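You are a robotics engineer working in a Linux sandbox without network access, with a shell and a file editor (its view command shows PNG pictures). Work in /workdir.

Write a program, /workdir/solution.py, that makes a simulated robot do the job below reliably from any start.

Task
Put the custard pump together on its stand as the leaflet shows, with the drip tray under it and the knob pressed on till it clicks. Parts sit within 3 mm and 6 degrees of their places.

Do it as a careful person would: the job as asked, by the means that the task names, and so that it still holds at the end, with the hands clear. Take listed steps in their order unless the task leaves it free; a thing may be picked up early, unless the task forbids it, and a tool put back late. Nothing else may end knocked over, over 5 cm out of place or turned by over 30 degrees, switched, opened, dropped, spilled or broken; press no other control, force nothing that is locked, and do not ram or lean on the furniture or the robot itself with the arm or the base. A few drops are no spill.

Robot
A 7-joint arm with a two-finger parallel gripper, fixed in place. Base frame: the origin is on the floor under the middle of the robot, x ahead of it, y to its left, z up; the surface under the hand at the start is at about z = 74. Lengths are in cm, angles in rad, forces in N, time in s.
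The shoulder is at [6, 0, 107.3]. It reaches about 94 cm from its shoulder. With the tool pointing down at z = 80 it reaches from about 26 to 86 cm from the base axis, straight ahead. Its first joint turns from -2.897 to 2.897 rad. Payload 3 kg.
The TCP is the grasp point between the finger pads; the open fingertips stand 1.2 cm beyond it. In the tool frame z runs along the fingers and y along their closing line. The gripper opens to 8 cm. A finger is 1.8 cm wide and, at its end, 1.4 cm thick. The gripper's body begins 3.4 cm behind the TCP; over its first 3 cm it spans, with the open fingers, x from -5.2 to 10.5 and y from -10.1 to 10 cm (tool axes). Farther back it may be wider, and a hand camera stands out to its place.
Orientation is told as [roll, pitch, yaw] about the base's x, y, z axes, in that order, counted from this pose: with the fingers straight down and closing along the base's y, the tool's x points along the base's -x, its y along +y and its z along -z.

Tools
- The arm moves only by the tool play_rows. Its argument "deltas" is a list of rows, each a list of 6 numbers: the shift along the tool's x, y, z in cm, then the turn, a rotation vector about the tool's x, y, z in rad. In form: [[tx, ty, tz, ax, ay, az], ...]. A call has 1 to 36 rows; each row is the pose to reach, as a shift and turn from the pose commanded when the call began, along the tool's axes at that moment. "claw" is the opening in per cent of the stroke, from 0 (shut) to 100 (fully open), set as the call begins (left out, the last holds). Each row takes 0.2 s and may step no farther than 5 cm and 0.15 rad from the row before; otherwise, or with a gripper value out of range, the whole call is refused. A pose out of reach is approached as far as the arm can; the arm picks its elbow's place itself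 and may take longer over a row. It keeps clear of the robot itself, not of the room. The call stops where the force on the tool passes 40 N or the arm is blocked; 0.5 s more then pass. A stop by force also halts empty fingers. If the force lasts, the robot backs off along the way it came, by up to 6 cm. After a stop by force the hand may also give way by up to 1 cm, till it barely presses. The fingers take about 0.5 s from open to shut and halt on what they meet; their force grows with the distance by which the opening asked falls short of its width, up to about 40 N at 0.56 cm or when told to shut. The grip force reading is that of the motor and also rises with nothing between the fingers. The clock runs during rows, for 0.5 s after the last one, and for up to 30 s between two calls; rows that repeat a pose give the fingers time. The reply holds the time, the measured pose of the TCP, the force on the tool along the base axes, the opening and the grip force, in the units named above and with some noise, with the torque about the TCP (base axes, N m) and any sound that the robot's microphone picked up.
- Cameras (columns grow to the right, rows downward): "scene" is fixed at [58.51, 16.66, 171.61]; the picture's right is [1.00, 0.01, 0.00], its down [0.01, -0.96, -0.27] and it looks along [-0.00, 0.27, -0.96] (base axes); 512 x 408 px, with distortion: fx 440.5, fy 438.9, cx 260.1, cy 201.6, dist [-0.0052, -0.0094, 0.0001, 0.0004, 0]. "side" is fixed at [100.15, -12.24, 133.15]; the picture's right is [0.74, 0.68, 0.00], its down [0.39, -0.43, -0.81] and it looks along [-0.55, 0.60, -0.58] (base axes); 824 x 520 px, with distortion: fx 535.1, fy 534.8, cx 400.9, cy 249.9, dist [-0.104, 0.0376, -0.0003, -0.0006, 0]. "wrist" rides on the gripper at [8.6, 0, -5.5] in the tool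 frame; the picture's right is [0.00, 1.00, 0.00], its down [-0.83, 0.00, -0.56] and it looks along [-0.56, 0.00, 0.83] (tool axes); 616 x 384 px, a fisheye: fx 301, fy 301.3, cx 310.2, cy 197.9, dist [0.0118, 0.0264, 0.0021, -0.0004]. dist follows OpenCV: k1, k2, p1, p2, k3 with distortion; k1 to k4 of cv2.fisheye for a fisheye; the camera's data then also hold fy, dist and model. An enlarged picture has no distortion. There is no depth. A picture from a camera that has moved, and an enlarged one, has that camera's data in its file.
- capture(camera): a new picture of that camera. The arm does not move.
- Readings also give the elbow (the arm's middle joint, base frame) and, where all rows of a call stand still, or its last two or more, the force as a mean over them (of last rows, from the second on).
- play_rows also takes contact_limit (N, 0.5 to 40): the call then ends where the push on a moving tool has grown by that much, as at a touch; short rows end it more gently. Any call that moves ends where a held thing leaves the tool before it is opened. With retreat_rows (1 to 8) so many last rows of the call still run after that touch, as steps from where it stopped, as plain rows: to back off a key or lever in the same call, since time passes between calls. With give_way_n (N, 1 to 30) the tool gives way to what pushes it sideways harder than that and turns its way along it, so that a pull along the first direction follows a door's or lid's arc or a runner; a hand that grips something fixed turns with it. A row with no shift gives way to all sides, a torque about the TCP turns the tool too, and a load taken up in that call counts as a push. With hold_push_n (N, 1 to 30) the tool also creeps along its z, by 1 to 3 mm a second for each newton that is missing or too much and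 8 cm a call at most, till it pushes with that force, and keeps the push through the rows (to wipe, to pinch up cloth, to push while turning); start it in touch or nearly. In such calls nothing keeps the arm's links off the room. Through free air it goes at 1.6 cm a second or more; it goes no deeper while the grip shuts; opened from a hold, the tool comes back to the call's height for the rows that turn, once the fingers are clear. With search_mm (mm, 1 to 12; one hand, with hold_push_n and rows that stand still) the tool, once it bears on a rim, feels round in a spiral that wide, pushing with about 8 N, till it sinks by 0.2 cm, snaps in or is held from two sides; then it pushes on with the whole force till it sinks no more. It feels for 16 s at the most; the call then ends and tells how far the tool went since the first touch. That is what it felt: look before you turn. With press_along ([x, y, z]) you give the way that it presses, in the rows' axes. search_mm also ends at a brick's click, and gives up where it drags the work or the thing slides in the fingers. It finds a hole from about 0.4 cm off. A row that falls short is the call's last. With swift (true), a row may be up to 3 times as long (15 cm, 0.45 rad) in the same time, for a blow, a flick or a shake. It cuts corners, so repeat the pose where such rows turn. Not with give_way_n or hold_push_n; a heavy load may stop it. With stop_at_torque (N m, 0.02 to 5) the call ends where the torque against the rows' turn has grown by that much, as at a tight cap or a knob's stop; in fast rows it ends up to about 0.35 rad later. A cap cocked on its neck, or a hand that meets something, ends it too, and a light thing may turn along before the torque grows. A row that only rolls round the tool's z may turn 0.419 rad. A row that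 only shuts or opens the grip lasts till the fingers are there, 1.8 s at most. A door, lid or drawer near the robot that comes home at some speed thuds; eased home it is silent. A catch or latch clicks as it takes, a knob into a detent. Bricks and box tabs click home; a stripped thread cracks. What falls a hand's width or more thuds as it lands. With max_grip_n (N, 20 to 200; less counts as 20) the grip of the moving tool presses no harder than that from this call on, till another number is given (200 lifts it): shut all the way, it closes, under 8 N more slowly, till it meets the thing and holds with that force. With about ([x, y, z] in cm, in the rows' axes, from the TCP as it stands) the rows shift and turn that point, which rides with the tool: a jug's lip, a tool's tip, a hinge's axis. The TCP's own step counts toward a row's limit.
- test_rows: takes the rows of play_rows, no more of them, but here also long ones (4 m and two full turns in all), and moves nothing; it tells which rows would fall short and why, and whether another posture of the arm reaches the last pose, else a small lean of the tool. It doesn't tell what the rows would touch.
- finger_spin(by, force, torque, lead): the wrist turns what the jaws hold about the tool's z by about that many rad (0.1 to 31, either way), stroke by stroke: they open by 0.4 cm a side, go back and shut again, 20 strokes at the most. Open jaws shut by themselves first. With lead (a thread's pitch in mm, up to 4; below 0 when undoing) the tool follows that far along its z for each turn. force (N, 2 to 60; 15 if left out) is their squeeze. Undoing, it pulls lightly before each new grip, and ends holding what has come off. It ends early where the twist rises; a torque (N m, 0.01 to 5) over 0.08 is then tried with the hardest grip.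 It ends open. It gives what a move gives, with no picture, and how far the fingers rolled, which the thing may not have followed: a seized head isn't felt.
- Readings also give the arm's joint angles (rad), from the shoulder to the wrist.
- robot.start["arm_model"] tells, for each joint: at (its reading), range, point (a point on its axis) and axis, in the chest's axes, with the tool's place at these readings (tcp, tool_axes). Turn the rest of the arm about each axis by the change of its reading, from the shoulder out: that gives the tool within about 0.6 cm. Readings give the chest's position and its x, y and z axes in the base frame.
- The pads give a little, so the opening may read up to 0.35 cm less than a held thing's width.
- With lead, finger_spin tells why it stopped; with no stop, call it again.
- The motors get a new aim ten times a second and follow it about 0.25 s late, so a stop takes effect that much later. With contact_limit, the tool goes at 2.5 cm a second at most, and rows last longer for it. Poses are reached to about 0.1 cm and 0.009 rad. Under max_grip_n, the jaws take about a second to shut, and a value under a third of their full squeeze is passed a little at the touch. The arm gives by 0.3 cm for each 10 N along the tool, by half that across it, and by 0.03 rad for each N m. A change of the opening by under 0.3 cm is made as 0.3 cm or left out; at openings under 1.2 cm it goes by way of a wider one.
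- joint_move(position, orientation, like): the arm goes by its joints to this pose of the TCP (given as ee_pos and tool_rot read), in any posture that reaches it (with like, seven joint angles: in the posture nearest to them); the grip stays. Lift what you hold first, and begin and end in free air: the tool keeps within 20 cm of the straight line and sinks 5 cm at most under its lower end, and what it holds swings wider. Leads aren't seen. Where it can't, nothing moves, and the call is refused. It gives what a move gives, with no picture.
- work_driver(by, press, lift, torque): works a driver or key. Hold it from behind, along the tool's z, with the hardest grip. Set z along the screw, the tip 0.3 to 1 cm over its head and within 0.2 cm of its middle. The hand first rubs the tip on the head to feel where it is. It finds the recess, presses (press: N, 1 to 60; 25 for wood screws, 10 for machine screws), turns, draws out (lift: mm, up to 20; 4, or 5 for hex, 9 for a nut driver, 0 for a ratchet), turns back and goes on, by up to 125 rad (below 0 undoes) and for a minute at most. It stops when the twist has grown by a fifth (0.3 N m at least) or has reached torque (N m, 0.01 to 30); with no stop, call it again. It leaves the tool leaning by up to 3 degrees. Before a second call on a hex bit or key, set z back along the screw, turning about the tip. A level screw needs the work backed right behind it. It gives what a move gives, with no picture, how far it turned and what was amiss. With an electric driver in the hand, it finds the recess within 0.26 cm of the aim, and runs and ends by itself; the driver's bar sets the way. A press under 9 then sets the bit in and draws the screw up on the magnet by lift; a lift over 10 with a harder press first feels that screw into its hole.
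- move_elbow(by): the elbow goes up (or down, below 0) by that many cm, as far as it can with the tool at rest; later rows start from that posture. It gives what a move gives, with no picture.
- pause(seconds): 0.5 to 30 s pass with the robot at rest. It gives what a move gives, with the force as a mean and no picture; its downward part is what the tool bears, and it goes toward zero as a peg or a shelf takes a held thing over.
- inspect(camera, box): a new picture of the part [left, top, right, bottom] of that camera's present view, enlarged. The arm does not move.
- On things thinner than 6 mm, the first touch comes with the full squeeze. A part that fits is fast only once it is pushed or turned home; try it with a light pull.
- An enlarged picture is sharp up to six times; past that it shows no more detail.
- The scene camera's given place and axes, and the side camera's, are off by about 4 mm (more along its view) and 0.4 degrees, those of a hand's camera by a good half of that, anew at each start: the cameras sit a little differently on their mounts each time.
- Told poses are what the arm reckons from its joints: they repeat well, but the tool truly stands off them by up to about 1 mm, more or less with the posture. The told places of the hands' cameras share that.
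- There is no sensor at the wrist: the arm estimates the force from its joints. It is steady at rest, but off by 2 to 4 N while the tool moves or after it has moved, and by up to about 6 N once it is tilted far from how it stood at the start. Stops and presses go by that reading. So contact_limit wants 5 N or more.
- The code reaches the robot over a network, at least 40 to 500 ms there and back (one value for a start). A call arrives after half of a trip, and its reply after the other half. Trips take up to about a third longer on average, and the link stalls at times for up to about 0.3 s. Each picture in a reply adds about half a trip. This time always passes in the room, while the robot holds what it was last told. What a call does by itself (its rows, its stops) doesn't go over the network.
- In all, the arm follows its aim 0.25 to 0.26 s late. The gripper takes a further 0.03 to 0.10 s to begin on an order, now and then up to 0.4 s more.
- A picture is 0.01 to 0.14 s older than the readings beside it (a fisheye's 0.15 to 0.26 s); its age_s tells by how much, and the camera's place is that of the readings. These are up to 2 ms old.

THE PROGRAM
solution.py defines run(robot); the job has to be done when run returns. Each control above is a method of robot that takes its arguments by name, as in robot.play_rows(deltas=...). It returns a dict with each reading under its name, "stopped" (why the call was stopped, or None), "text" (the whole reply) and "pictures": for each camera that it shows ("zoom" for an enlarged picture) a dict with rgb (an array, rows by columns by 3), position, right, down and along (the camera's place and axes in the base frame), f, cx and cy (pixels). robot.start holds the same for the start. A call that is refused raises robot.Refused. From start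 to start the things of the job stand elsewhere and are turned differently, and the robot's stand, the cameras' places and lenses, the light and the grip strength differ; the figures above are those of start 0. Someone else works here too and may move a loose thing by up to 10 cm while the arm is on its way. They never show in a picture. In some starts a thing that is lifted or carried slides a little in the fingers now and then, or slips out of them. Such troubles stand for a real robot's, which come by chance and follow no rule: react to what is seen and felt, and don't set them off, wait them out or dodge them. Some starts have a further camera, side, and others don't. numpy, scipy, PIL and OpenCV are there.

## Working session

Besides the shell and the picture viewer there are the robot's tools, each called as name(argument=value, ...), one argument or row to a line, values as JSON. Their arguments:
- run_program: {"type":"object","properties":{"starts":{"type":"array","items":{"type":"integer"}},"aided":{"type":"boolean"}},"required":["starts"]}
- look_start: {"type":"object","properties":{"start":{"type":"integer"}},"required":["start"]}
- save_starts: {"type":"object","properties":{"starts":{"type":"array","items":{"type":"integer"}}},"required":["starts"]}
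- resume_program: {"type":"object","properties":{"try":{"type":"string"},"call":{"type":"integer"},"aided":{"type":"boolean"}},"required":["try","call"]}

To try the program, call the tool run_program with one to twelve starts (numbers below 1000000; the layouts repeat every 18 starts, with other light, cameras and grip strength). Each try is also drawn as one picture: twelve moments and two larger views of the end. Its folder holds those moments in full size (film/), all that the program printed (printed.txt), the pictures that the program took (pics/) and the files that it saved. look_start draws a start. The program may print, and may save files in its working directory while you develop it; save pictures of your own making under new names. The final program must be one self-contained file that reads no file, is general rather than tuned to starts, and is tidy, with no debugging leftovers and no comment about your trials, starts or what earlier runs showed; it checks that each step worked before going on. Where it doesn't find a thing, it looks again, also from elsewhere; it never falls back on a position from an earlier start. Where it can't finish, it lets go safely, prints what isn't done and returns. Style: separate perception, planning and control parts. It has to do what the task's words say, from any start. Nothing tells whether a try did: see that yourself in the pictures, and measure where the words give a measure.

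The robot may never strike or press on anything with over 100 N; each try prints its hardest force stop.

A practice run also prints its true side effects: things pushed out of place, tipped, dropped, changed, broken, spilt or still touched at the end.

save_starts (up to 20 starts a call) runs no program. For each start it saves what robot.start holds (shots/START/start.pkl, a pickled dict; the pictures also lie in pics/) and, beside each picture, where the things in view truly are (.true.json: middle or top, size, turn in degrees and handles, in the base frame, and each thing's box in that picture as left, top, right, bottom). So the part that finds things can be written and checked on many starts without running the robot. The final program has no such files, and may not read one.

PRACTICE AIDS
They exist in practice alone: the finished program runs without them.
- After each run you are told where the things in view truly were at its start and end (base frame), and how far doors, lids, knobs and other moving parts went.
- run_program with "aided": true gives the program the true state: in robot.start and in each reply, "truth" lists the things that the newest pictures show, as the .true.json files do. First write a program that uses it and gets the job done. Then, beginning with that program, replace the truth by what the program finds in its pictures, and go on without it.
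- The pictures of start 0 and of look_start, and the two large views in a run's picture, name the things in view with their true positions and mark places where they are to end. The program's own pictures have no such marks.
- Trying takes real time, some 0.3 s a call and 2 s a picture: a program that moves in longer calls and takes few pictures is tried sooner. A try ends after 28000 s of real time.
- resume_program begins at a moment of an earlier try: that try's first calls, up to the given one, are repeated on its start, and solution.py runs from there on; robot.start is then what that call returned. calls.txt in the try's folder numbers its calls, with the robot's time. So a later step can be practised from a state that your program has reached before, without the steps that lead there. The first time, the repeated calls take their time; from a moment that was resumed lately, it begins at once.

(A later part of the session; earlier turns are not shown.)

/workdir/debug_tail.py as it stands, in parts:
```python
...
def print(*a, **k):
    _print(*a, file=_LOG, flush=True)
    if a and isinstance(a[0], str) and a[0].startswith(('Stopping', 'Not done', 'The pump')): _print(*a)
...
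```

run_program(
  starts=[84,85,86,87,88,89,90,91,92,93,94,95],
)

```text
start 84: the program ran to its end; ended at 543 s after 321 calls; force stops 0; side effects: none; picture: runs/042_start84/film.png
truly, at the start (base frame, cm): custard pump stand middle [51.5, 39.1, 77.8], turned -43.0 degrees; drip tray middle [61.1, 18.0, 74.9], turned 132.0 degrees; pump nozzle middle [39.7, 31.9, 76.4], turned 75.0 degrees; seal ring middle [39.9, 31.7, 74.4], turned -125.0 degrees; pump barrel middle [73.7, 24.7, 76.6], turned -90.0 degrees; plunger spring middle [45.4, 22.1, 75.3], turned -99.0 degrees; custard hopper middle [39.1, 47.3, 77.6], turned -52.0 degrees; pump plunger middle [69.8, 31.0, 80.1], turned -46.0 degrees; custard sieve middle [28.2, 55.3, 75.0], turned -44.0 degrees; hopper lid middle [23.8, 39.9, 75.3], turned -144.0 degrees; plunger knob middle [29.9, 31.8, 75.3], turned 59.0 degrees; pump parts holder middle [67.9, 33.1, 75.1], turned -46.0 degrees
truly, at the end (base frame, cm): custard pump stand middle [51.5, 39.1, 77.8], turned -43.0 degrees; drip tray middle [49.1, 36.5, 76.4], turned -43.0 degrees; seal ring middle [50.2, 37.6, 82.0], turned -125.0 degrees; pump barrel middle [50.2, 37.6, 85.0], turned -135.0 degrees; plunger spring middle [50.1, 37.6, 85.1], turned -96.0 degrees; custard hopper middle [50.2, 37.6, 89.8], turned -65.0 degrees; pump plunger middle [50.1, 37.6, 92.0], turned -31.0 degrees; custard sieve middle [50.2, 37.6, 91.9], turned -63.0 degrees; hopper lid middle [50.2, 37.6, 94.1], turned -159.0 degrees; plunger knob middle [50.1, 37.6, 97.9], turned 43.0 degrees; custard pump leaflet middle [66.5, 55.8, 87.3], turned -42.0 degrees; pump parts holder middle [67.9, 33.1, 75.1], turned -46.0 degrees
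Looking again: the sieve is not where it was.
The pump is assembled and the knob has clicked.

start 85: the program ran to its end; ended at 506 s after 270 calls; force stops 0; side effects: none; picture: runs/042_start85/film.png
truly, at the start (base frame, cm): custard pump stand middle [66.0, 32.5, 77.8], turned -40.0 degrees; drip tray middle [63.0, 10.4, 74.9], turned 15.0 degrees; pump nozzle middle [85.7, 27.7, 76.4], turned -125.0 degrees; seal ring middle [85.1, 8.8, 74.4], turned 25.0 degrees; pump barrel middle [76.1, 12.8, 76.6], turned 105.0 degrees; plunger spring middle [72.3, 1.5, 75.3], turned -107.0 degrees; custard hopper middle [55.6, 42.6, 77.6], turned -50.0 degrees; pump plunger middle [79.9, 22.0, 80.1], turned -46.0 degrees; custard sieve middle [49.0, 55.6, 75.0], turned -119.0 degrees; hopper lid middle [37.5, 32.9, 75.3], turned -56.0 degrees; plunger knob middle [51.0, 24.6, 75.3], turned 149.0 degrees
truly, at the end (base frame, cm): custard pump stand middle [66.0, 32.5, 77.8], turned -40.0 degrees; drip tray middle [63.7, 29.9, 76.4], turned -40.0 degrees; pump nozzle middle [64.7, 31.0, 81.4], turned -112.0 degrees; seal ring middle [64.7, 31.0, 82.0], turned 139.0 degrees; pump barrel middle [64.7, 30.9, 85.0], turned 107.0 degrees; plunger spring middle [64.7, 31.0, 85.1], turned -108.0 degrees; custard hopper middle [64.7, 30.9, 89.8], turned -66.0 degrees; pump plunger middle [64.7, 30.9, 92.0], turned -29.0 degrees; custard sieve middle [64.8, 30.9, 91.9], turned -132.0 degrees; hopper lid middle [64.8, 30.9, 94.1], turned -72.0 degrees; plunger knob middle [64.8, 30.9, 98.0], turned 149.0 degrees; pump parts holder middle [78.0, 24.0, 75.1], turned -46.0 degrees; custard pump leaflet middle [84.3, 50.5, 87.3], turned -39.0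 degrees
The pump is assembled and the knob has clicked.

start 86: the program ran to its end; ended at 516 s after 260 calls; force stops 0; side effects: none; picture: runs/042_start86/film.png
truly, at the start (base frame, cm): custard pump stand middle [59.2, 48.0, 77.8], turned -42.0 degrees; drip tray middle [48.1, 34.5, 74.9], turned 66.0 degrees; pump nozzle middle [63.5, 32.3, 76.4], turned -13.0 degrees; seal ring middle [66.1, 11.5, 74.4], turned 79.0 degrees; pump barrel middle [71.1, 27.0, 76.6], turned -96.0 degrees; plunger spring middle [59.5, 28.8, 75.3], turned 50.0 degrees; custard hopper middle [40.8, 61.7, 77.6], turned -151.0 degrees; pump plunger middle [73.4, 37.2, 80.1], turned -34.0 degrees; custard sieve middle [26.8, 53.6, 75.0], turned 51.0 degrees; hopper lid middle [35.7, 43.4, 75.3], turned -59.0 degrees; plunger knob middle [61.3, 21.3, 75.3], turned 82.0 degrees; tartlet middle [73.8, 5.2, 75.5], turned 135.0 degrees; tartlet middle [79.8, 11.2, 75.5], turned -175.0 degrees
truly, at the end (base frame, cm): custard pump stand middle [59.3, 48.0, 77.8], turned -41.0 degrees; drip tray middle [56.9, 45.3, 76.4], turned -42.0 degrees; pump nozzle middle [58.0, 46.5, 81.4], turned 46.0 degrees; seal ring middle [58.0, 46.5, 82.0], turned 123.0 degrees; pump barrel middle [56.2, 33.0, 75.7], turned 4.0 degrees; custard hopper middle [40.8, 61.7, 77.6], turned -151.0 degrees; pump plunger middle [73.4, 37.2, 80.1], turned -34.0 degrees; custard sieve middle [26.8, 53.6, 75.0], turned 51.0 degrees; hopper lid middle [35.7, 43.4, 75.3], turned -59.0 degrees; plunger knob middle [61.3, 21.3, 75.3], turned 82.0 degrees; tartlet middle [73.8, 5.2, 75.5], turned 135.0 degrees
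truly, parts that move: pink tart box inner wall turns from 90 (shut) to 0 (open) degrees: -0 at the start, -0 to -0 on the way, -0 at the end
Looking again: the drip tray has slipped out of the fingers.
Looking again: the fingers did not close on the seal ring.
Looking again: the spring is not home.
Stopping: the spring is nowhere to be seen.
Not done: fitting the spring, hopper, plunger, sieve, lid, knob.

start 87: the program ran to its end; ended at 651 s after 324 calls; force stops 0; side effects: none; picture: runs/042_start87/film.png
truly, at the start (base frame, cm): custard pump stand middle [68.3, -19.4, 77.8], turned -90.0 degrees; drip tray middle [52.0, -35.5, 74.9], turned -35.0 degrees; pump nozzle middle [79.7, -31.7, 76.4], turned -48.0 degrees; seal ring middle [62.8, -36.4, 74.4], turned 99.0 degrees; pump barrel middle [58.5, -49.0, 76.6], turned -22.0 degrees; plunger spring middle [56.3, -18.3, 75.3], turned 110.0 degrees; custard hopper middle [70.6, -2.3, 77.6], turned 102.0 degrees; pump plunger middle [69.9, -42.0, 80.1], turned -97.0 degrees; custard sieve middle [52.1, 6.5, 75.0], turned -166.0 degrees; hopper lid middle [47.2, -9.1, 75.3], turned 97.0 degrees; plunger knob middle [48.3, -23.2, 75.3], turned 76.0 degrees
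truly, at the end (base frame, cm): custard pump stand middle [68.3, -19.4, 77.8], turned -90.0 degrees; drip tray middle [64.8, -19.4, 76.4], turned -90.0 degrees; seal ring middle [66.3, -19.5, 82.0], turned 115.0 degrees; pump barrel middle [66.3, -19.5, 85.0], turned -6.0 degrees; custard hopper middle [66.4, -19.5, 89.8], turned 81.0 degrees; pump plunger middle [66.3, -19.5, 92.0], turned -74.0 degrees; custard sieve middle [66.4, -19.5, 91.9], turned 166.0 degrees; hopper lid middle [66.4, -19.5, 94.1], turned 98.0 degrees; plunger knob middle [66.4, -19.5, 98.0], turned 90.0 degrees; custard pump leaflet middle [93.0, -25.0, 87.3], turned -91.0 degrees; pump parts holder middle [70.2, -39.2, 75.1], turned -97.0 degrees
Looking again: the nozzle has slipped out of the fingers.
Looking again: the fingers did not get down to the hopper.
The pump is assembled and the knob has clicked.

start 88: the program ran to its end; ended at 481 s after 267 calls; force stops 0; side effects: none; picture: runs/042_start88/film.png
truly, at the start (base frame, cm): custard pump stand middle [55.8, 52.2, 77.8], turned -44.0 degrees; drip tray middle [49.3, 30.7, 74.9], turned 162.0 degrees; pump nozzle middle [64.8, 24.5, 76.4], turned 177.0 degrees; seal ring middle [55.5, 19.4, 74.4], turned 119.0 degrees; pump barrel middle [62.9, 17.7, 76.6], turned 133.0 degrees; plunger spring middle [67.2, 32.6, 75.3], turned 1.0 degrees; custard hopper middle [39.1, 62.1, 77.6], turned -75.0 degrees; pump plunger middle [70.6, 40.0, 80.1], turned -65.0 degrees; custard sieve middle [23.6, 57.2, 75.0], turned 132.0 degrees; hopper lid middle [30.5, 44.0, 75.3], turned -119.0 degrees; plunger knob middle [83.5, 39.3, 75.3], turned -98.0 degrees; tartlet middle [70.3, 8.8, 75.5], turned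 135.0 degrees; tartlet middle [76.2, 14.7, 75.5], turned -175.0 degrees; pump parts holder middle [69.4, 42.5, 75.1], turned -65.0 degrees; narrow tray middle [79.2, 17.7, 74.4], turned -45.0 degrees
truly, at the end (base frame, cm): custard pump stand middle [55.8, 52.2, 77.8], turned -44.0 degrees; drip tray middle [53.3, 49.6, 76.4], turned -44.0 degrees; pump nozzle middle [54.4, 50.8, 81.4], turned -168.0 degrees; seal ring middle [54.4, 50.8, 82.0], turned 153.0 degrees; pump barrel middle [54.4, 50.8, 85.0], turned 163.0 degrees; plunger spring middle [54.3, 50.8, 85.1], turned 21.0 degrees; custard hopper middle [54.4, 50.8, 89.8], turned -90.0 degrees; pump plunger middle [54.4, 50.8, 92.0], turned -43.0 degrees; custard sieve middle [54.4, 50.7, 91.9], turned 104.0 degrees; hopper lid middle [54.4, 50.7, 94.1], turned -134.0 degrees; plunger knob middle [54.4, 50.8, 97.9], turned 173.0 degrees; custard pump leaflet middle [70.0, 69.4, 87.3], turned -40.0 degrees; pump parts holder middle [69.4, 42.5, 75.1], turned -65.0 degrees
truly, parts that move: pink tart box inner wall turns from 90 (shut) to 0 (open) degrees: -0 at the start, -0 to -0 on the way, -0 at the end
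The pump is assembled and the knob has clicked.

start 89: the program ran to its end; ended at 526 s after 311 calls; force stops 0; side effects: none; picture: runs/042_start89/film.png
truly, at the start (base frame, cm): custard pump stand middle [65.8, 36.7, 77.8], turned -47.0 degrees; drip tray middle [72.6, 10.1, 74.9], turned 125.0 degrees; pump nozzle middle [84.3, 12.0, 76.4], turned 71.0 degrees; seal ring middle [61.9, 15.5, 74.4], turned -22.0 degrees; pump barrel middle [82.9, 35.8, 76.6], turned 144.0 degrees; plunger spring middle [74.0, 22.9, 75.3], turned 171.0 degrees; custard hopper middle [53.5, 56.9, 77.6], turned -140.0 degrees; pump plunger middle [81.9, 25.1, 80.1], turned -41.0 degrees; custard sieve middle [42.6, 42.6, 75.0], turned -122.0 degrees; hopper lid middle [51.8, 27.4, 75.3], turned -34.0 degrees; plunger knob middle [79.2, 17.6, 75.3], turned 136.0 degrees
truly, at the end (base frame, cm): custard pump stand middle [65.8, 36.7, 77.8], turned -47.0 degrees; drip tray middle [63.2, 34.2, 76.4], turned -47.0 degrees; pump nozzle middle [64.3, 35.3, 81.4], turned 72.0 degrees; seal ring middle [64.3, 35.4, 82.0], turned -13.0 degrees; pump barrel middle [64.4, 35.3, 85.0], turned 130.0 degrees; plunger spring middle [64.3, 35.3, 85.1], turned 171.0 degrees; custard hopper middle [64.4, 35.3, 89.8], turned -156.0 degrees; pump plunger middle [64.4, 35.3, 92.0], turned -29.0 degrees; custard sieve middle [64.4, 35.3, 91.9], turned -134.0 degrees; hopper lid middle [64.4, 35.3, 94.1], turned -35.0 degrees; plunger knob middle [64.4, 35.3, 97.9], turned 136.0 degrees; pump parts holder middle [79.8, 27.0, 75.1], turned -41.0 degrees; custard pump leaflet middle [83.8, 57.6, 87.3], turned -40.0 degrees
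The pump is assembled and the knob has clicked.

start 90: the program ran to its end; ended at 692 s after 382 calls; force stops 0; side effects: none; picture: runs/042_start90/film.png
truly, at the start (base frame, cm): custard pump stand middle [51.3, 35.2, 77.8], turned -54.0 degrees; drip tray middle [66.1, 18.0, 74.9], turned 47.0 degrees; pump nozzle middle [60.6, 48.2, 76.4], turned 175.0 degrees; seal ring middle [60.5, 12.2, 74.4], turned 54.0 degrees; pump barrel middle [76.7, 24.2, 76.6], turned 83.0 degrees; plunger spring middle [40.9, 28.0, 75.3], turned 61.0 degrees; custard hopper middle [49.0, 58.6, 77.6], turned -26.0 degrees; pump plunger middle [74.7, 34.2, 80.1], turned -45.0 degrees; custard sieve middle [29.8, 57.0, 75.0], turned -117.0 degrees; hopper lid middle [38.0, 44.7, 75.3], turned -53.0 degrees; plunger knob middle [68.8, 26.8, 75.3], turned -26.0 degrees
truly, at the end (base frame, cm): custard pump stand middle [51.3, 35.2, 77.8], turned -54.0 degrees; drip tray middle [48.5, 33.2, 76.4], turned -54.0 degrees; seal ring middle [49.7, 34.1, 82.0], turned 87.0 degrees; pump barrel middle [49.7, 34.1, 85.0], turned 68.0 degrees; custard hopper middle [49.7, 34.1, 89.8], turned -42.0 degrees; pump plunger middle [49.7, 34.0, 92.0], turned -31.0 degrees; custard sieve middle [49.8, 34.0, 91.9], turned -129.0 degrees; hopper lid middle [49.8, 34.1, 94.1], turned -98.0 degrees; plunger knob middle [49.7, 34.0, 98.0], turned 33.0 degrees; pump parts holder middle [72.7, 36.1, 75.1], turned -45.0 degrees
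Looking again: the drip tray has slipped out of the fingers.
Looking again: the fingers did not close on the spring.
Looking again: the hopper has slipped out of the fingers.
The pump is assembled and the knob has clicked.

start 91: the program ran to its end; ended at 510 s after 292 calls; force stops 0; side effects: none; picture: runs/042_start91/film.png
truly, at the start (base frame, cm): custard pump stand middle [58.8, 44.6, 77.8], turned -45.0 degrees; drip tray middle [48.2, 29.8, 74.9], turned -65.0 degrees; pump nozzle middle [49.0, 50.4, 76.4], turned -123.0 degrees; seal ring middle [62.2, 25.5, 74.4], turned -151.0 degrees; pump barrel middle [83.4, 30.3, 76.6], turned 99.0 degrees; plunger spring middle [62.5, 16.6, 75.3], turned 162.0 degrees; custard hopper middle [43.6, 59.8, 77.6], turned -59.0 degrees; pump plunger middle [70.6, 31.3, 80.1], turned -40.0 degrees; custard sieve middle [27.2, 54.1, 75.0], turned -74.0 degrees; hopper lid middle [37.4, 40.5, 75.3], turned -93.0 degrees; plunger knob middle [68.5, 21.3, 75.3], turned -179.0 degrees
truly, at the end (base frame, cm): custard pump stand middle [58.8, 44.5, 77.8], turned -45.0 degrees; drip tray middle [56.3, 42.1, 76.4], turned -45.0 degrees; seal ring middle [57.4, 43.1, 82.0], turned -125.0 degrees; pump barrel middle [57.4, 43.1, 85.0], turned 113.0 degrees; plunger spring middle [57.3, 43.2, 85.1], turned 158.0 degrees; custard hopper middle [57.3, 43.1, 89.8], turned -74.0 degrees; pump plunger middle [57.4, 43.1, 92.0], turned -15.0 degrees; custard sieve middle [57.4, 43.1, 91.9], turned -105.0 degrees; hopper lid middle [57.4, 43.1, 94.1], turned -93.0 degrees; plunger knob middle [57.4, 43.1, 97.9], turned -149.0 degrees; custard pump leaflet middle [73.5, 59.9, 87.3], turned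 -44.0 degrees; pump parts holder middle [68.4, 33.1, 75.1], turned -40.0 degrees
Looking again: the fingers did not close on the spring.
The pump is assembled and the knob has clicked.

start 92: the program ran to its end; ended at 480 s after 285 calls; force stops 0; side effects: none; picture: runs/042_start92/film.png
truly, at the start (base frame, cm): custard pump stand middle [54.4, 48.7, 77.8], turned -45.0 degrees; drip tray middle [45.1, 35.7, 74.9], turned -153.0 degrees; pump nozzle middle [73.3, 25.2, 76.4], turned 132.0 degrees; seal ring middle [65.1, 19.1, 74.4], turned -163.0 degrees; pump barrel middle [35.3, 45.2, 76.6], turned 0.0 degrees; plunger spring middle [70.4, 41.9, 75.3], turned -24.0 degrees; custard hopper middle [45.1, 60.7, 77.6], turned -41.0 degrees; pump plunger middle [65.2, 34.0, 80.1], turned -22.0 degrees; custard sieve middle [35.4, 68.2, 75.0], turned 44.0 degrees; hopper lid middle [26.4, 53.5, 75.3], turned 171.0 degrees; plunger knob middle [55.6, 21.9, 75.3], turned 154.0 degrees; tartlet middle [70.3, 8.8, 75.5], turned 135.0 degrees; tartlet middle [76.2, 14.7, 75.5], turned -175.0 degrees
truly, at the end (base frame, cm): custard pump stand middle [54.4, 48.7, 77.8], turned -45.0 degrees; drip tray middle [52.0, 46.2, 76.4], turned -45.0 degrees; pump nozzle middle [53.0, 47.2, 81.4], turned 176.0 degrees; seal ring middle [53.0, 47.2, 82.0], turned -133.0 degrees; pump barrel middle [53.0, 47.3, 85.0], turned -15.0 degrees; plunger spring middle [53.0, 47.2, 85.1], turned -23.0 degrees; custard hopper middle [53.0, 47.3, 89.8], turned -56.0 degrees; pump plunger middle [53.0, 47.2, 92.0], turned 0.0 degrees; custard sieve middle [53.0, 47.3, 91.9], turned 29.0 degrees; hopper lid middle [53.0, 47.3, 94.1], turned 142.0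 degrees; plunger knob middle [53.0, 47.2, 98.0], turned 169.0 degrees; pump parts holder middle [62.6, 35.0, 75.1], turned -22.0 degrees; custard pump leaflet middle [70.8, 70.4, 87.3], turned -29.0 degrees
The pump is assembled and the knob has clicked.

start 93: the program ran to its end; ended at 463 s after 304 calls; force stops 0; side effects: none; picture: runs/042_start93/film.png
truly, at the start (base frame, cm): custard pump stand middle [63.0, 49.1, 77.8], turned -38.0 degrees; drip tray middle [52.9, 29.5, 74.9], turned 10.0 degrees; pump nozzle middle [59.7, 18.5, 76.4], turned -129.0 degrees; seal ring middle [64.9, 21.0, 74.4], turned -3.0 degrees; pump barrel middle [73.1, 23.8, 76.6], turned -122.0 degrees; plunger spring middle [88.5, 33.4, 75.3], turned -1.0 degrees; custard hopper middle [52.0, 64.3, 77.6], turned 157.0 degrees; pump plunger middle [80.5, 38.1, 80.1], turned -13.0 degrees; custard sieve middle [31.9, 61.5, 75.0], turned -54.0 degrees; hopper lid middle [40.4, 46.7, 75.3], turned 68.0 degrees; plunger knob middle [65.8, 35.4, 75.3], turned -48.0 degrees; tartlet middle [77.4, 8.8, 75.5], turned 135.0 degrees
truly, at the end (base frame, cm): custard pump stand middle [63.0, 49.1, 77.8], turned -38.0 degrees; drip tray middle [60.8, 46.4, 76.4], turned -38.0 degrees; pump nozzle middle [61.8, 47.5, 81.4], turned -100.0 degrees; seal ring middle [61.8, 47.5, 82.0], turned 12.0 degrees; pump barrel middle [61.7, 47.5, 85.0], turned -92.0 degrees; plunger spring middle [61.7, 47.4, 85.1], turned -54.0 degrees; custard hopper middle [61.7, 47.5, 89.8], turned 125.0 degrees; pump plunger middle [61.7, 47.4, 92.0], turned 0.0 degrees; custard sieve middle [61.7, 47.5, 91.9], turned -69.0 degrees; hopper lid middle [61.7, 47.5, 94.1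], turned 53.0 degrees; plunger knob middle [61.7, 47.4, 97.9], turned -78.0 degrees; custard pump leaflet middle [85.3, 61.4, 87.3], turned -48.0 degrees; pump parts holder middle [77.8, 38.7, 75.1], turned -13.0 degrees
The pump is assembled and the knob has clicked.

start 94: the program ran to its end; ended at 525 s after 276 calls; force stops 0; side effects: none; picture: runs/042_start94/film.png
truly, at the start (base frame, cm): custard pump stand middle [29.0, 52.5, 77.8], turned 0.0 degrees; drip tray middle [50.0, 37.5, 74.9], turned 8.0 degrees; pump nozzle middle [48.7, 61.9, 76.4], turned 76.0 degrees; seal ring middle [58.5, 39.1, 74.4], turned 179.0 degrees; pump barrel middle [53.4, 49.6, 76.6], turned -155.0 degrees; plunger spring middle [39.5, 45.1, 75.3], turned -147.0 degrees; custard hopper middle [11.3, 41.7, 77.6], turned -83.0 degrees; pump plunger middle [47.3, 56.3, 80.1], turned 3.0 degrees; custard sieve middle [3.9, 67.5, 75.0], turned 132.0 degrees; hopper lid middle [27.4, 36.9, 75.3], turned -85.0 degrees; plunger knob middle [55.6, 58.8, 75.3], turned -130.0 degrees; pump parts holder middle [44.5, 56.2, 75.1], turned 3.0 degrees; tartlet middle [68.5, 44.3, 75.5], turned -130.0 degrees; tartlet middle [68.5, 35.9, 75.5], turned 180.0 degrees; narrow tray middle [68.5, 48.5, 74.4], turned 0.0 degrees; tartlet middle [68.5, 52.7, 75.5], turned -80.0 degrees
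truly, at the end (base frame, cm): custard pump stand middle [29.0, 52.5, 77.8], turned 0.0 degrees; drip tray middle [28.9, 49.0, 76.4], turned 0.0 degrees; pump nozzle middle [29.0, 50.4, 81.4], turned 30.0 degrees; seal ring middle [29.0, 50.4, 82.0], turned 178.0 degrees; pump barrel middle [29.1, 50.4, 85.0], turned 175.0 degrees; plunger spring middle [29.1, 50.3, 85.1], turned -67.0 degrees; custard hopper middle [29.1, 50.3, 89.8], turned -96.0 degrees; pump plunger middle [29.1, 50.3, 92.0], turned 16.0 degrees; custard sieve middle [29.1, 50.4, 91.9], turned 104.0 degrees; hopper lid middle [29.1, 50.4, 94.1], turned -85.0 degrees; plunger knob middle [29.1, 50.3, 98.0], turned -130.0 degrees; pump parts holder middle [44.5, 56.2, 75.1], turned 3.0 degrees; custard pump leaflet middle [35.0, 80.1, 87.3], turned -15.0 degrees
The pump is assembled and the knob has clicked.

start 95: the program ran to its end; ended at 504 s after 272 calls; force stops 0; side effects: none; picture: runs/042_start95/film.png
truly, at the start (base frame, cm): custard pump stand middle [63.6, 35.3, 77.8], turned -45.0 degrees; drip tray middle [62.8, 8.4, 74.9], turned 40.0 degrees; pump nozzle middle [70.2, 24.5, 76.4], turned -136.0 degrees; seal ring middle [76.5, 8.9, 74.4], turned 7.0 degrees; pump barrel middle [68.5, 13.9, 76.6], turned -47.0 degrees; plunger spring middle [54.6, 19.4, 75.3], turned -117.0 degrees; custard hopper middle [52.5, 51.3, 77.6], turned 114.0 degrees; pump plunger middle [81.0, 28.8, 80.1], turned -33.0 degrees; custard sieve middle [34.0, 43.3, 75.0], turned 7.0 degrees; hopper lid middle [43.7, 30.1, 75.3], turned -73.0 degrees; plunger knob middle [73.7, 17.0, 75.3], turned -72.0 degrees
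truly, at the end (base frame, cm): custard pump stand middle [63.6, 35.3, 77.8], turned -45.0 degrees; drip tray middle [61.1, 32.8, 76.4], turned -45.0 degrees; pump nozzle middle [62.3, 33.9, 81.4], turned -90.0 degrees; seal ring middle [62.3, 33.9, 82.0], turned 21.0 degrees; pump barrel middle [62.2, 34.0, 85.0], turned -31.0 degrees; plunger spring middle [62.2, 34.1, 85.1], turned -89.0 degrees; custard hopper middle [62.2, 33.9, 89.8], turned 99.0 degrees; pump plunger middle [62.2, 33.9, 92.0], turned -31.0 degrees; custard sieve middle [62.2, 33.9, 91.9], turned -27.0 degrees; hopper lid middle [62.3, 33.9, 94.1], turned -87.0 degrees; plunger knob middle [62.2, 33.9, 97.9], turned -27.0 degrees; custard pump leaflet middle [83.2, 51.1, 87.3], turned -37.0 degrees; pump parts holder middle [78.6, 30.3, 75.1], turned -33.0 degrees
The pump is assembled and the knob has clicked.
```

```bash
cd /workdir; ls runs/042_start86; ls runs/042_start86/pics | grep -v json | wc -l; sed -n 1,400p runs/042_start86/calls.txt | cut -c1-170 | sed -n 120,215p
```

```text
calls.txt
film
film.png
pics
printed.txt
solution.py
111
120 241.1 s joint_move
121 242.4 s joint_move
122 243.6 s play_rows
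123 243.8 s capture
124 245.0 s capture
125 246.4 s inspect
126 247.3 s inspect
127 248.3 s capture
128 248.9 s inspect
129 251.2 s joint_move
130 252.7 s joint_move
131 254.0 s joint_move
132 256.6 s play_rows
133 256.7 s inspect
134 261.9 s joint_move
135 262.0 s inspect
136 279.4 s play_rows
137 281.7 s joint_move
138 283.1 s play_rows
139 283.2 s inspect
140 283.7 s capture
141 288.2 s play_rows
142 291.0 s play_rows
143 292.1 s play_rows
144 292.1 s inspect
145 294.1 s play_rows
146 294.2 s capture
147 300.5 s play_rows
148 300.6 s inspect
149 302.3 s inspect
150 302.8 s capture
151 306.8 s play_rows
152 308.3 s play_rows
153 310.4 s play_rows
154 311.4 s play_rows
155 312.4 s play_rows
156 314.7 s play_rows
157 314.8 s inspect
158 317.1 s play_rows
159 318.4 s joint_move
160 320.0 s play_rows
161 320.1 s inspect
162 320.6 s capture
163 324.1 s play_rows
164 326.9 s play_rows
165 328.4 s play_rows
166 328.5 s inspect
167 330.5 s play_rows
168 330.6 s capture
169 336.2 s play_rows
170 336.3 s inspect
171 336.6 s inspect
172 337.1 s capture
173 340.5 s play_rows
174 342.1 s play_rows
175 344.3 s play_rows
176 345.7 s play_rows
177 346.7 s play_rows
178 348.9 s play_rows
179 349.2 s inspect
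180 352.0 s play_rows
181 354.2 s joint_move
182 356.8 s play_rows
183 356.9 s inspect
184 357.5 s capture
185 361.1 s play_rows
186 364.0 s play_rows
187 364.9 s play_rows
188 365.1 s inspect
189 367.1 s play_rows
190 367.2 s capture
191 371.9 s play_rows
192 372.0 s inspect
193 372.3 s inspect
194 373.0 s capture
195 376.2 s play_rows
196 377.8 s play_rows
197 380.0 s play_rows
198 381.2 s play_rows
199 382.2 s play_rows
200 384.4 s play_rows
201 384.5 s inspect
202 386.4 s play_rows
203 387.9 s joint_move
204 389.2 s joint_move
205 390.6 s joint_move
206 391.6 s play_rows
207 391.7 s capture
208 392.9 s capture
209 394.4 s inspect
210 395.6 s capture
211 398.0 s joint_move
212 399.6 s joint_move
213 400.9 s joint_move
214 402.9 s play_rows
215 403.0 s inspect
```

View /workdir/runs/042_start86/film.png

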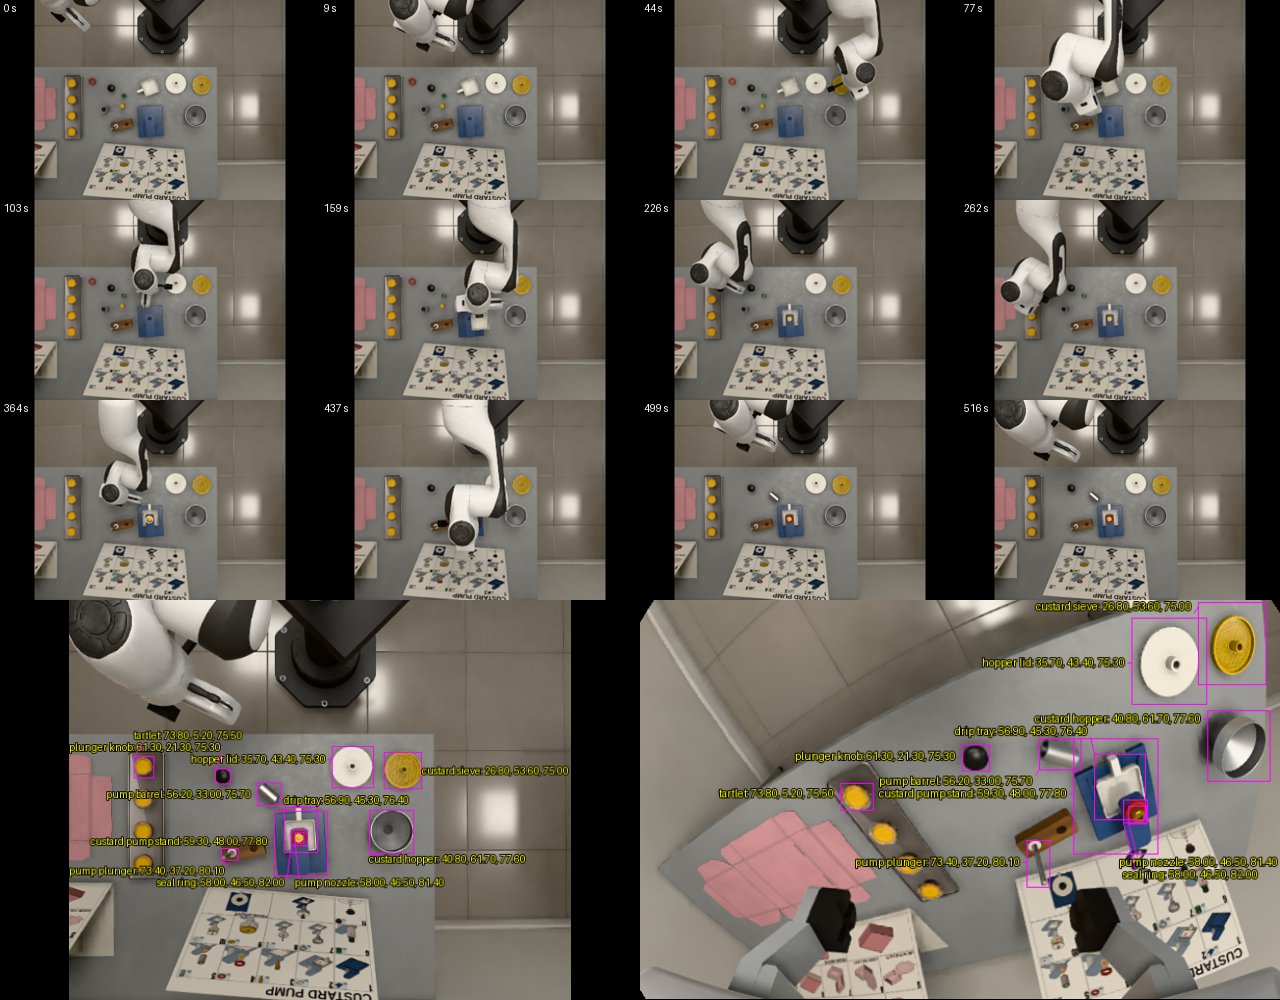

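```bash
cd /workdir; ls runs/042_start86/pics | grep -v json | tr '\n' ' '; cat mont.py; cat runs/042_start86/printed.txt
```

```text
000_scene.png 000_side.png 000_wrist.png 001_scene.png 002_zoom.png 003_scene.png 006_scene.png 007_scene.png 008_zoom.png 009_zoom.png 010_zoom.png 011_zoom.png 012_zoom.png 013_zoom.png 015_zoom.png 016_zoom.png 017_zoom.png 018_zoom.png 019_zoom.png 025_zoom.png 028_zoom.png 032_zoom.png 034_zoom.png 038_zoom.png 042_zoom.png 044_zoom.png 049_zoom.png 050_wrist.png 056_zoom.png 066_scene.png 067_scene.png 068_zoom.png 069_zoom.png 070_side.png 072_zoom.png 076_zoom.png 079_zoom.png 085_zoom.png 086_wrist.png 090_zoom.png 093_wrist.png 096_zoom.png 097_zoom.png 098_wrist.png 106_zoom.png 110_zoom.png 111_wrist.png 116_zoom.png 118_wrist.png 121_zoom.png 122_zoom.png 123_wrist.png 131_zoom.png 135_zoom.png 136_wrist.png 148_scene.png 149_scene.png 150_zoom.png 151_zoom.png 152_side.png 153_zoom.png 158_zoom.png 161_zoom.png 166_zoom.png 167_wrist.png 171_zoom.png 174_wrist.png 176_zoom.png 177_zoom.png 178_wrist.png 186_zoom.png 190_zoom.png 191_wrist.png 196_zoom.png 198_wrist.png 200_zoom.png 201_zoom.png 202_wrist.png 210_zoom.png 214_zoom.png 215_wrist.png 220_zoom.png 222_wrist.png 224_zoom.png 225_zoom.png 226_wrist.png 234_zoom.png 240_scene.png 241_scene.png 242_zoom.png 243_side.png 248_zoom.png 250_zoom.png 253_zoom.png 255_zoom.png 262_scene.png 263_side.png 266_wrist.png 268_wrist.png 270_wrist.png 274_zoom.png 276_zoom.png 282_scene.png 283_scene.png 284_zoom.png 285_side.png 287_scene.png 288_side.png 291_wrist.png 293_wrist.png 295_wrist.png import cv2, numpy as np, sys
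def mont(files,out,cols=2,w=None,gain=1.0):
    ims=[cv2.imread(f) if isinstance(f,str) else f for f in files]
    if w: ims=[cv2.resize(i,(w,int(i.shape[0]*w/i.shape[1])),interpolation=cv2.INTER_AREA) for i in ims]
    H=max(i.shape[0] for i in ims); W=max(i.shape[1] for i in ims)
    rows=(len(ims)+cols-1)//cols
    M=np.zeros((rows*H,cols*W,3),np.uint8)
    for k,i in enumerate(ims):
        M[k//cols*H:k//cols*H+i.shape[0],k%cols*W:k%cols*W+i.shape[1]]=cv2.convertScaleAbs(i,alpha=gain)
    cv2.imwrite(out,M)
if __name__=='__main__':
    mont(sys.argv[4:],sys.argv[1],int(sys.argv[2]),int(sys.argv[3]) or None)
Looking again: the drip tray has slipped out of the fingers.
Looking again: the fingers did not close on the seal ring.
Looking again: the spring is not home.
Stopping: the spring is nowhere to be seen.
Not done: fitting the spring, hopper, plunger, sieve, lid, knob.
```

```bash
cd /workdir; P=runs/042_start86/pics; python3 mont.py /tmp/m.png 4 360 $P/{186,196,200,201,210,214,220,224,225,234,248}_zoom.png $P/215_wrist.png
```

```text
(no output)
```

View /tmp/m.png

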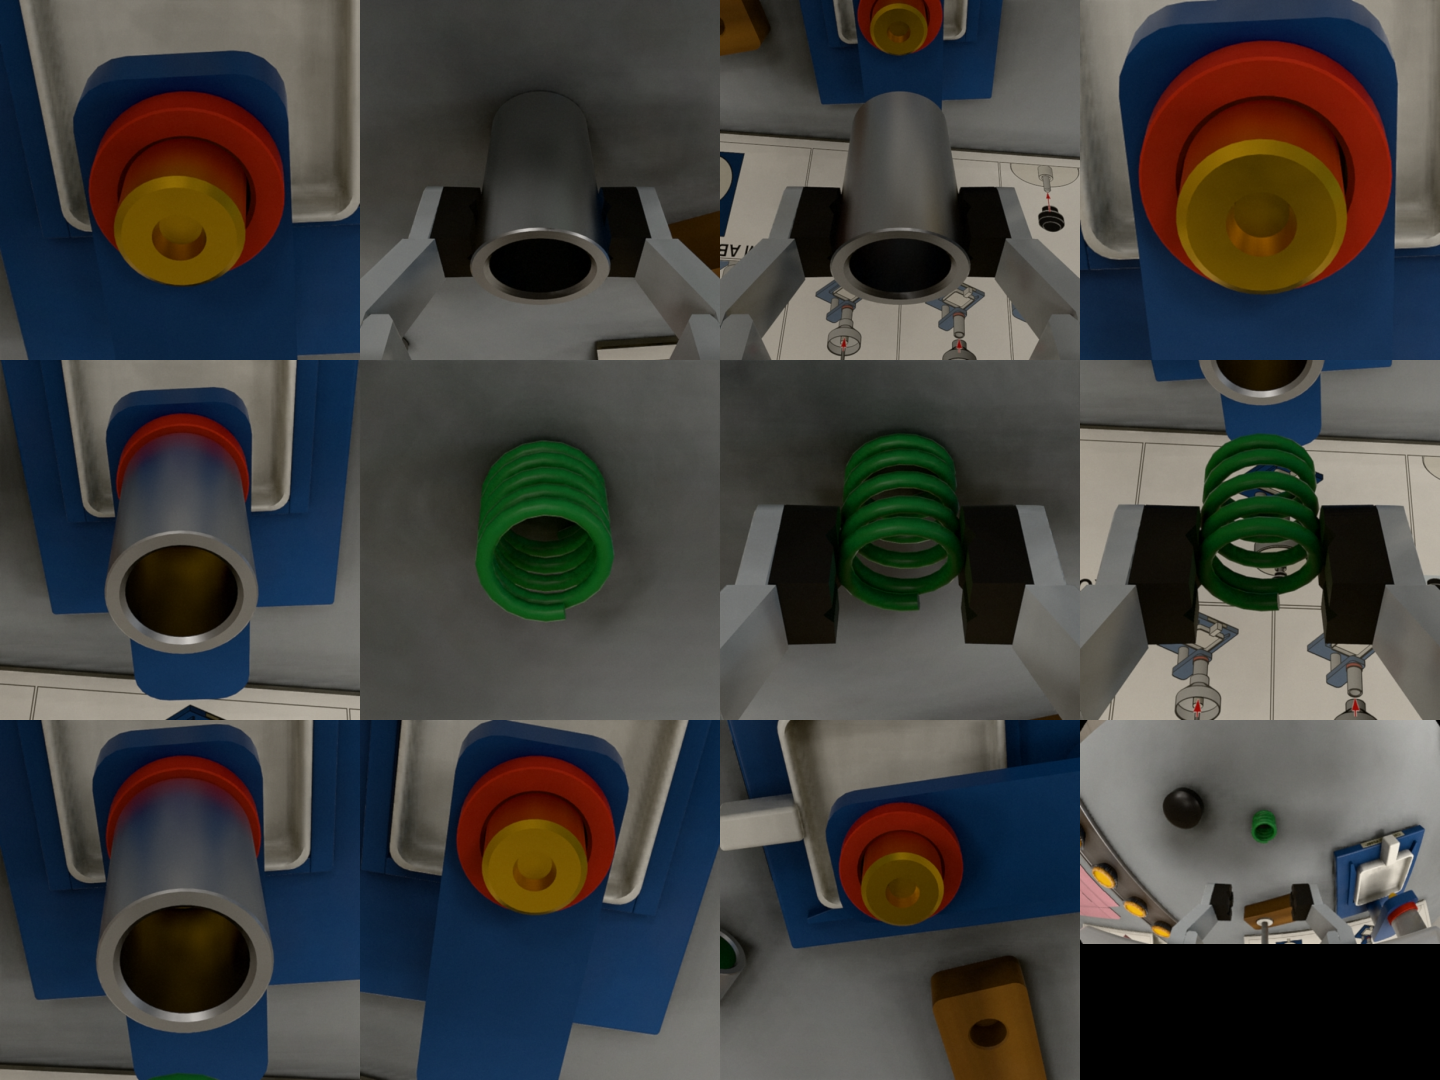

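```bash
cd /workdir; cp solution.py final_042.py; cat > solution.py <<'E'
def run(robot):
    r = robot.start
    print(r['text'][:700])
    c = robot.capture(camera='side')
    for t in c.get('truth') or []:
        if t['name'] in ('pump barrel', 'plunger spring', 'pump nozzle', 'seal ring'): print(t['name'], t['centre'], t['tilt'])
    robot.capture(camera='wrist')
    raise SystemExit
E
```

```text
(no output)
```

resume_program(
  try="042_start86",
  call=198,
  aided=true,
)

```text
start 86: the program ran to its end; ended at 382 s after 2 calls; force stops 0; side effects: cp spring is still touched; picture: runs/043_start86/film.png
truly, at the start (base frame, cm): custard pump stand middle [59.2, 48.0, 77.8], turned -42.0 degrees; drip tray middle [48.1, 34.5, 74.9], turned 66.0 degrees; pump nozzle middle [63.5, 32.3, 76.4], turned -13.0 degrees; seal ring middle [66.1, 11.5, 74.4], turned 79.0 degrees; pump barrel middle [71.1, 27.0, 76.6], turned -96.0 degrees; plunger spring middle [59.5, 28.8, 75.3], turned 50.0 degrees; custard hopper middle [40.8, 61.7, 77.6], turned -151.0 degrees; pump plunger middle [73.4, 37.2, 80.1], turned -34.0 degrees; custard sieve middle [26.8, 53.6, 75.0], turned 51.0 degrees; hopper lid middle [35.7, 43.4, 75.3], turned -59.0 degrees; plunger knob middle [61.3, 21.3, 75.3], turned 82.0 degrees; tartlet middle [73.8, 5.2, 75.5], turned 135.0 degrees; tartlet middle [79.8, 11.2, 75.5], turned -175.0 degrees
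truly, at the end (base frame, cm): custard pump stand middle [59.2, 48.0, 77.8], turned -42.0 degrees; drip tray middle [56.9, 45.4, 76.4], turned -42.0 degrees; seal ring middle [57.9, 46.6, 82.0], turned 78.0 degrees; pump barrel middle [57.9, 46.6, 85.0], turned -81.0 degrees; plunger spring middle [57.9, 46.6, 87.8], turned 78.0 degrees; custard hopper middle [40.8, 61.7, 77.6], turned -151.0 degrees; pump plunger middle [73.4, 37.2, 80.1], turned -34.0 degrees; custard sieve middle [26.8, 53.6, 75.0], turned 51.0 degrees; hopper lid middle [35.7, 43.4, 75.3], turned -59.0 degrees; plunger knob middle [61.3, 21.3, 75.3], turned 82.0 degrees; pump parts holder middle [71.1, 38.8, 75.1], turned -34.0 degrees; custard pump leaflet middle [78.3, 61.2, 87.3], turned -50.0 degrees; tartlet middle [85.7, 17.1, 75.5], turned -125.0 degrees; tartlet middle [91.6, 23.1, 75.5], turned -75.0 degrees; narrow tray middle [82.7, 14.1, 74.4], turned -45.0 degrees; tartlet middle [79.8, 11.2, 75.5], turned -175.0 degrees
truly, parts that move: pink tart box inner wall turns from 90 (shut) to 0 (open) degrees: -0 at the start, -0 to -0 on the way, -0 at the end
clock: 381.2
ee_pos: [57.93, 46.57, 89.13]
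tool_rot: [-0.007, -0.007, 1.023]
wrist_force: [-0.1, -0.7, 0.8]
wrist_torque: [0.09, 0.08, 0.13]
gripper_width: 2.21
grasp_force: 38.0
joint angles: [0.632, 0.654, 0.12, 1.599, -0.101, 0.885, -0.232]
elbow: [26.21, 16.0, 127.4]
joints allow a turn about the tool's z of: [2.793, -3.84]
chest position: [-0.02, 0.0, 107.3]
chest axes: [[1.0, 0.0, 0.0], [0.0, 1.0, 0.0], [0.0, 0.0, 1.0]]
pump nozzle [57.9, 46.5, 81.4] 0
seal ring [57.9, 46.6, 82.0] 0
pump barrel [57.9, 46.6, 85.0] 0
plunger spring [57.9, 46.6, 87.8] 0
```

resume_program(
  try="042_start86",
  call=199,
  aided=true,
)

```text
start 86: the program ran to its end; ended at 383 s after 2 calls; force stops 0; side effects: none; picture: runs/044_start86/film.png
truly, at the start (base frame, cm): custard pump stand middle [59.2, 48.0, 77.8], turned -42.0 degrees; drip tray middle [48.1, 34.5, 74.9], turned 66.0 degrees; pump nozzle middle [63.5, 32.3, 76.4], turned -13.0 degrees; seal ring middle [66.1, 11.5, 74.4], turned 79.0 degrees; pump barrel middle [71.1, 27.0, 76.6], turned -96.0 degrees; plunger spring middle [59.5, 28.8, 75.3], turned 50.0 degrees; custard hopper middle [40.8, 61.7, 77.6], turned -151.0 degrees; pump plunger middle [73.4, 37.2, 80.1], turned -34.0 degrees; custard sieve middle [26.8, 53.6, 75.0], turned 51.0 degrees; hopper lid middle [35.7, 43.4, 75.3], turned -59.0 degrees; plunger knob middle [61.3, 21.3, 75.3], turned 82.0 degrees; tartlet middle [73.8, 5.2, 75.5], turned 135.0 degrees; tartlet middle [79.8, 11.2, 75.5], turned -175.0 degrees
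truly, at the end (base frame, cm): custard pump stand middle [59.3, 48.0, 77.8], turned -41.0 degrees; drip tray middle [56.9, 45.3, 76.4], turned -42.0 degrees; pump nozzle middle [58.0, 46.5, 81.4], turned 46.0 degrees; seal ring middle [58.0, 46.5, 82.0], turned 123.0 degrees; pump barrel middle [56.2, 33.0, 75.7], turned 4.0 degrees; custard hopper middle [40.8, 61.7, 77.6], turned -151.0 degrees; pump plunger middle [73.4, 37.2, 80.1], turned -34.0 degrees; custard sieve middle [26.8, 53.6, 75.0], turned 51.0 degrees; hopper lid middle [35.7, 43.4, 75.3], turned -59.0 degrees; plunger knob middle [61.3, 21.3, 75.3], turned 82.0 degrees; pump parts holder middle [71.1, 38.8, 75.1], turned -34.0 degrees; custard pump leaflet middle [78.3, 61.2, 87.3], turned -50.0 degrees; tartlet middle [85.7, 17.1, 75.5], turned -125.0 degrees; tartlet middle [91.6, 23.1, 75.5], turned -75.0 degrees; narrow tray middle [82.7, 14.1, 74.4], turned -45.0 degrees; tartlet middle [79.8, 11.2, 75.5], turned -175.0 degrees
clock: 382.2
ee_pos: [57.92, 46.58, 89.14]
tool_rot: [-0.007, -0.007, 1.023]
wrist_force: [0.2, -0.5, 0.5]
mean force: [0.26, -0.66, 0.78]
wrist_torque: [0.15, 0.15, 0.01]
gripper_width: 3.71
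grasp_force: 0.0
joint angles: [0.632, 0.654, 0.12, 1.599, -0.101, 0.885, -0.232]
elbow: [26.2, 16.0, 127.41]
joints allow a turn about the tool's z of: [2.793, -3.84]
chest position: [-0.02, 0.0, 107.3]
chest axes: [[1.0, 0.0, 0.0], [0.0, 1.0, 0.0], [0.0, 0.0, 1.0]]
pump nozzle [58.0, 46.5, 81.4] 0
seal ring [58.0, 46.5, 82.0] 0
pump barrel [56.2, 33.0, 75.7] 90
plunger spring [56.2, 33.0, 75.6] 90
```

resume_program(
  try="042_start86",
  call=201,
  aided=true,
)

```text
start 86: the program ran to its end; ended at 385 s after 2 calls; force stops 0; side effects: none; picture: runs/045_start86/film.png
truly, at the start (base frame, cm): custard pump stand middle [59.2, 48.0, 77.8], turned -42.0 degrees; drip tray middle [48.1, 34.5, 74.9], turned 66.0 degrees; pump nozzle middle [63.5, 32.3, 76.4], turned -13.0 degrees; seal ring middle [66.1, 11.5, 74.4], turned 79.0 degrees; pump barrel middle [71.1, 27.0, 76.6], turned -96.0 degrees; plunger spring middle [59.5, 28.8, 75.3], turned 50.0 degrees; custard hopper middle [40.8, 61.7, 77.6], turned -151.0 degrees; pump plunger middle [73.4, 37.2, 80.1], turned -34.0 degrees; custard sieve middle [26.8, 53.6, 75.0], turned 51.0 degrees; hopper lid middle [35.7, 43.4, 75.3], turned -59.0 degrees; plunger knob middle [61.3, 21.3, 75.3], turned 82.0 degrees; tartlet middle [73.8, 5.2, 75.5], turned 135.0 degrees; tartlet middle [79.8, 11.2, 75.5], turned -175.0 degrees
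truly, at the end (base frame, cm): custard pump stand middle [59.3, 48.0, 77.8], turned -41.0 degrees; drip tray middle [56.9, 45.3, 76.4], turned -42.0 degrees; pump nozzle middle [58.0, 46.5, 81.4], turned 46.0 degrees; seal ring middle [58.0, 46.5, 82.0], turned 123.0 degrees; pump barrel middle [56.2, 33.0, 75.7], turned 4.0 degrees; custard hopper middle [40.8, 61.7, 77.6], turned -151.0 degrees; pump plunger middle [73.4, 37.2, 80.1], turned -34.0 degrees; custard sieve middle [26.8, 53.6, 75.0], turned 51.0 degrees; hopper lid middle [35.7, 43.4, 75.3], turned -59.0 degrees; plunger knob middle [61.3, 21.3, 75.3], turned 82.0 degrees; pump parts holder middle [71.1, 38.8, 75.1], turned -34.0 degrees; custard pump leaflet middle [78.3, 61.2, 87.3], turned -50.0 degrees
4.96 times; it has an f, cx and cy of its own
pump nozzle [58.0, 46.5, 81.4] 0
seal ring [58.0, 46.5, 82.0] 0
pump barrel [56.2, 33.0, 75.7] 90
plunger spring [56.2, 33.0, 75.5] 90
```

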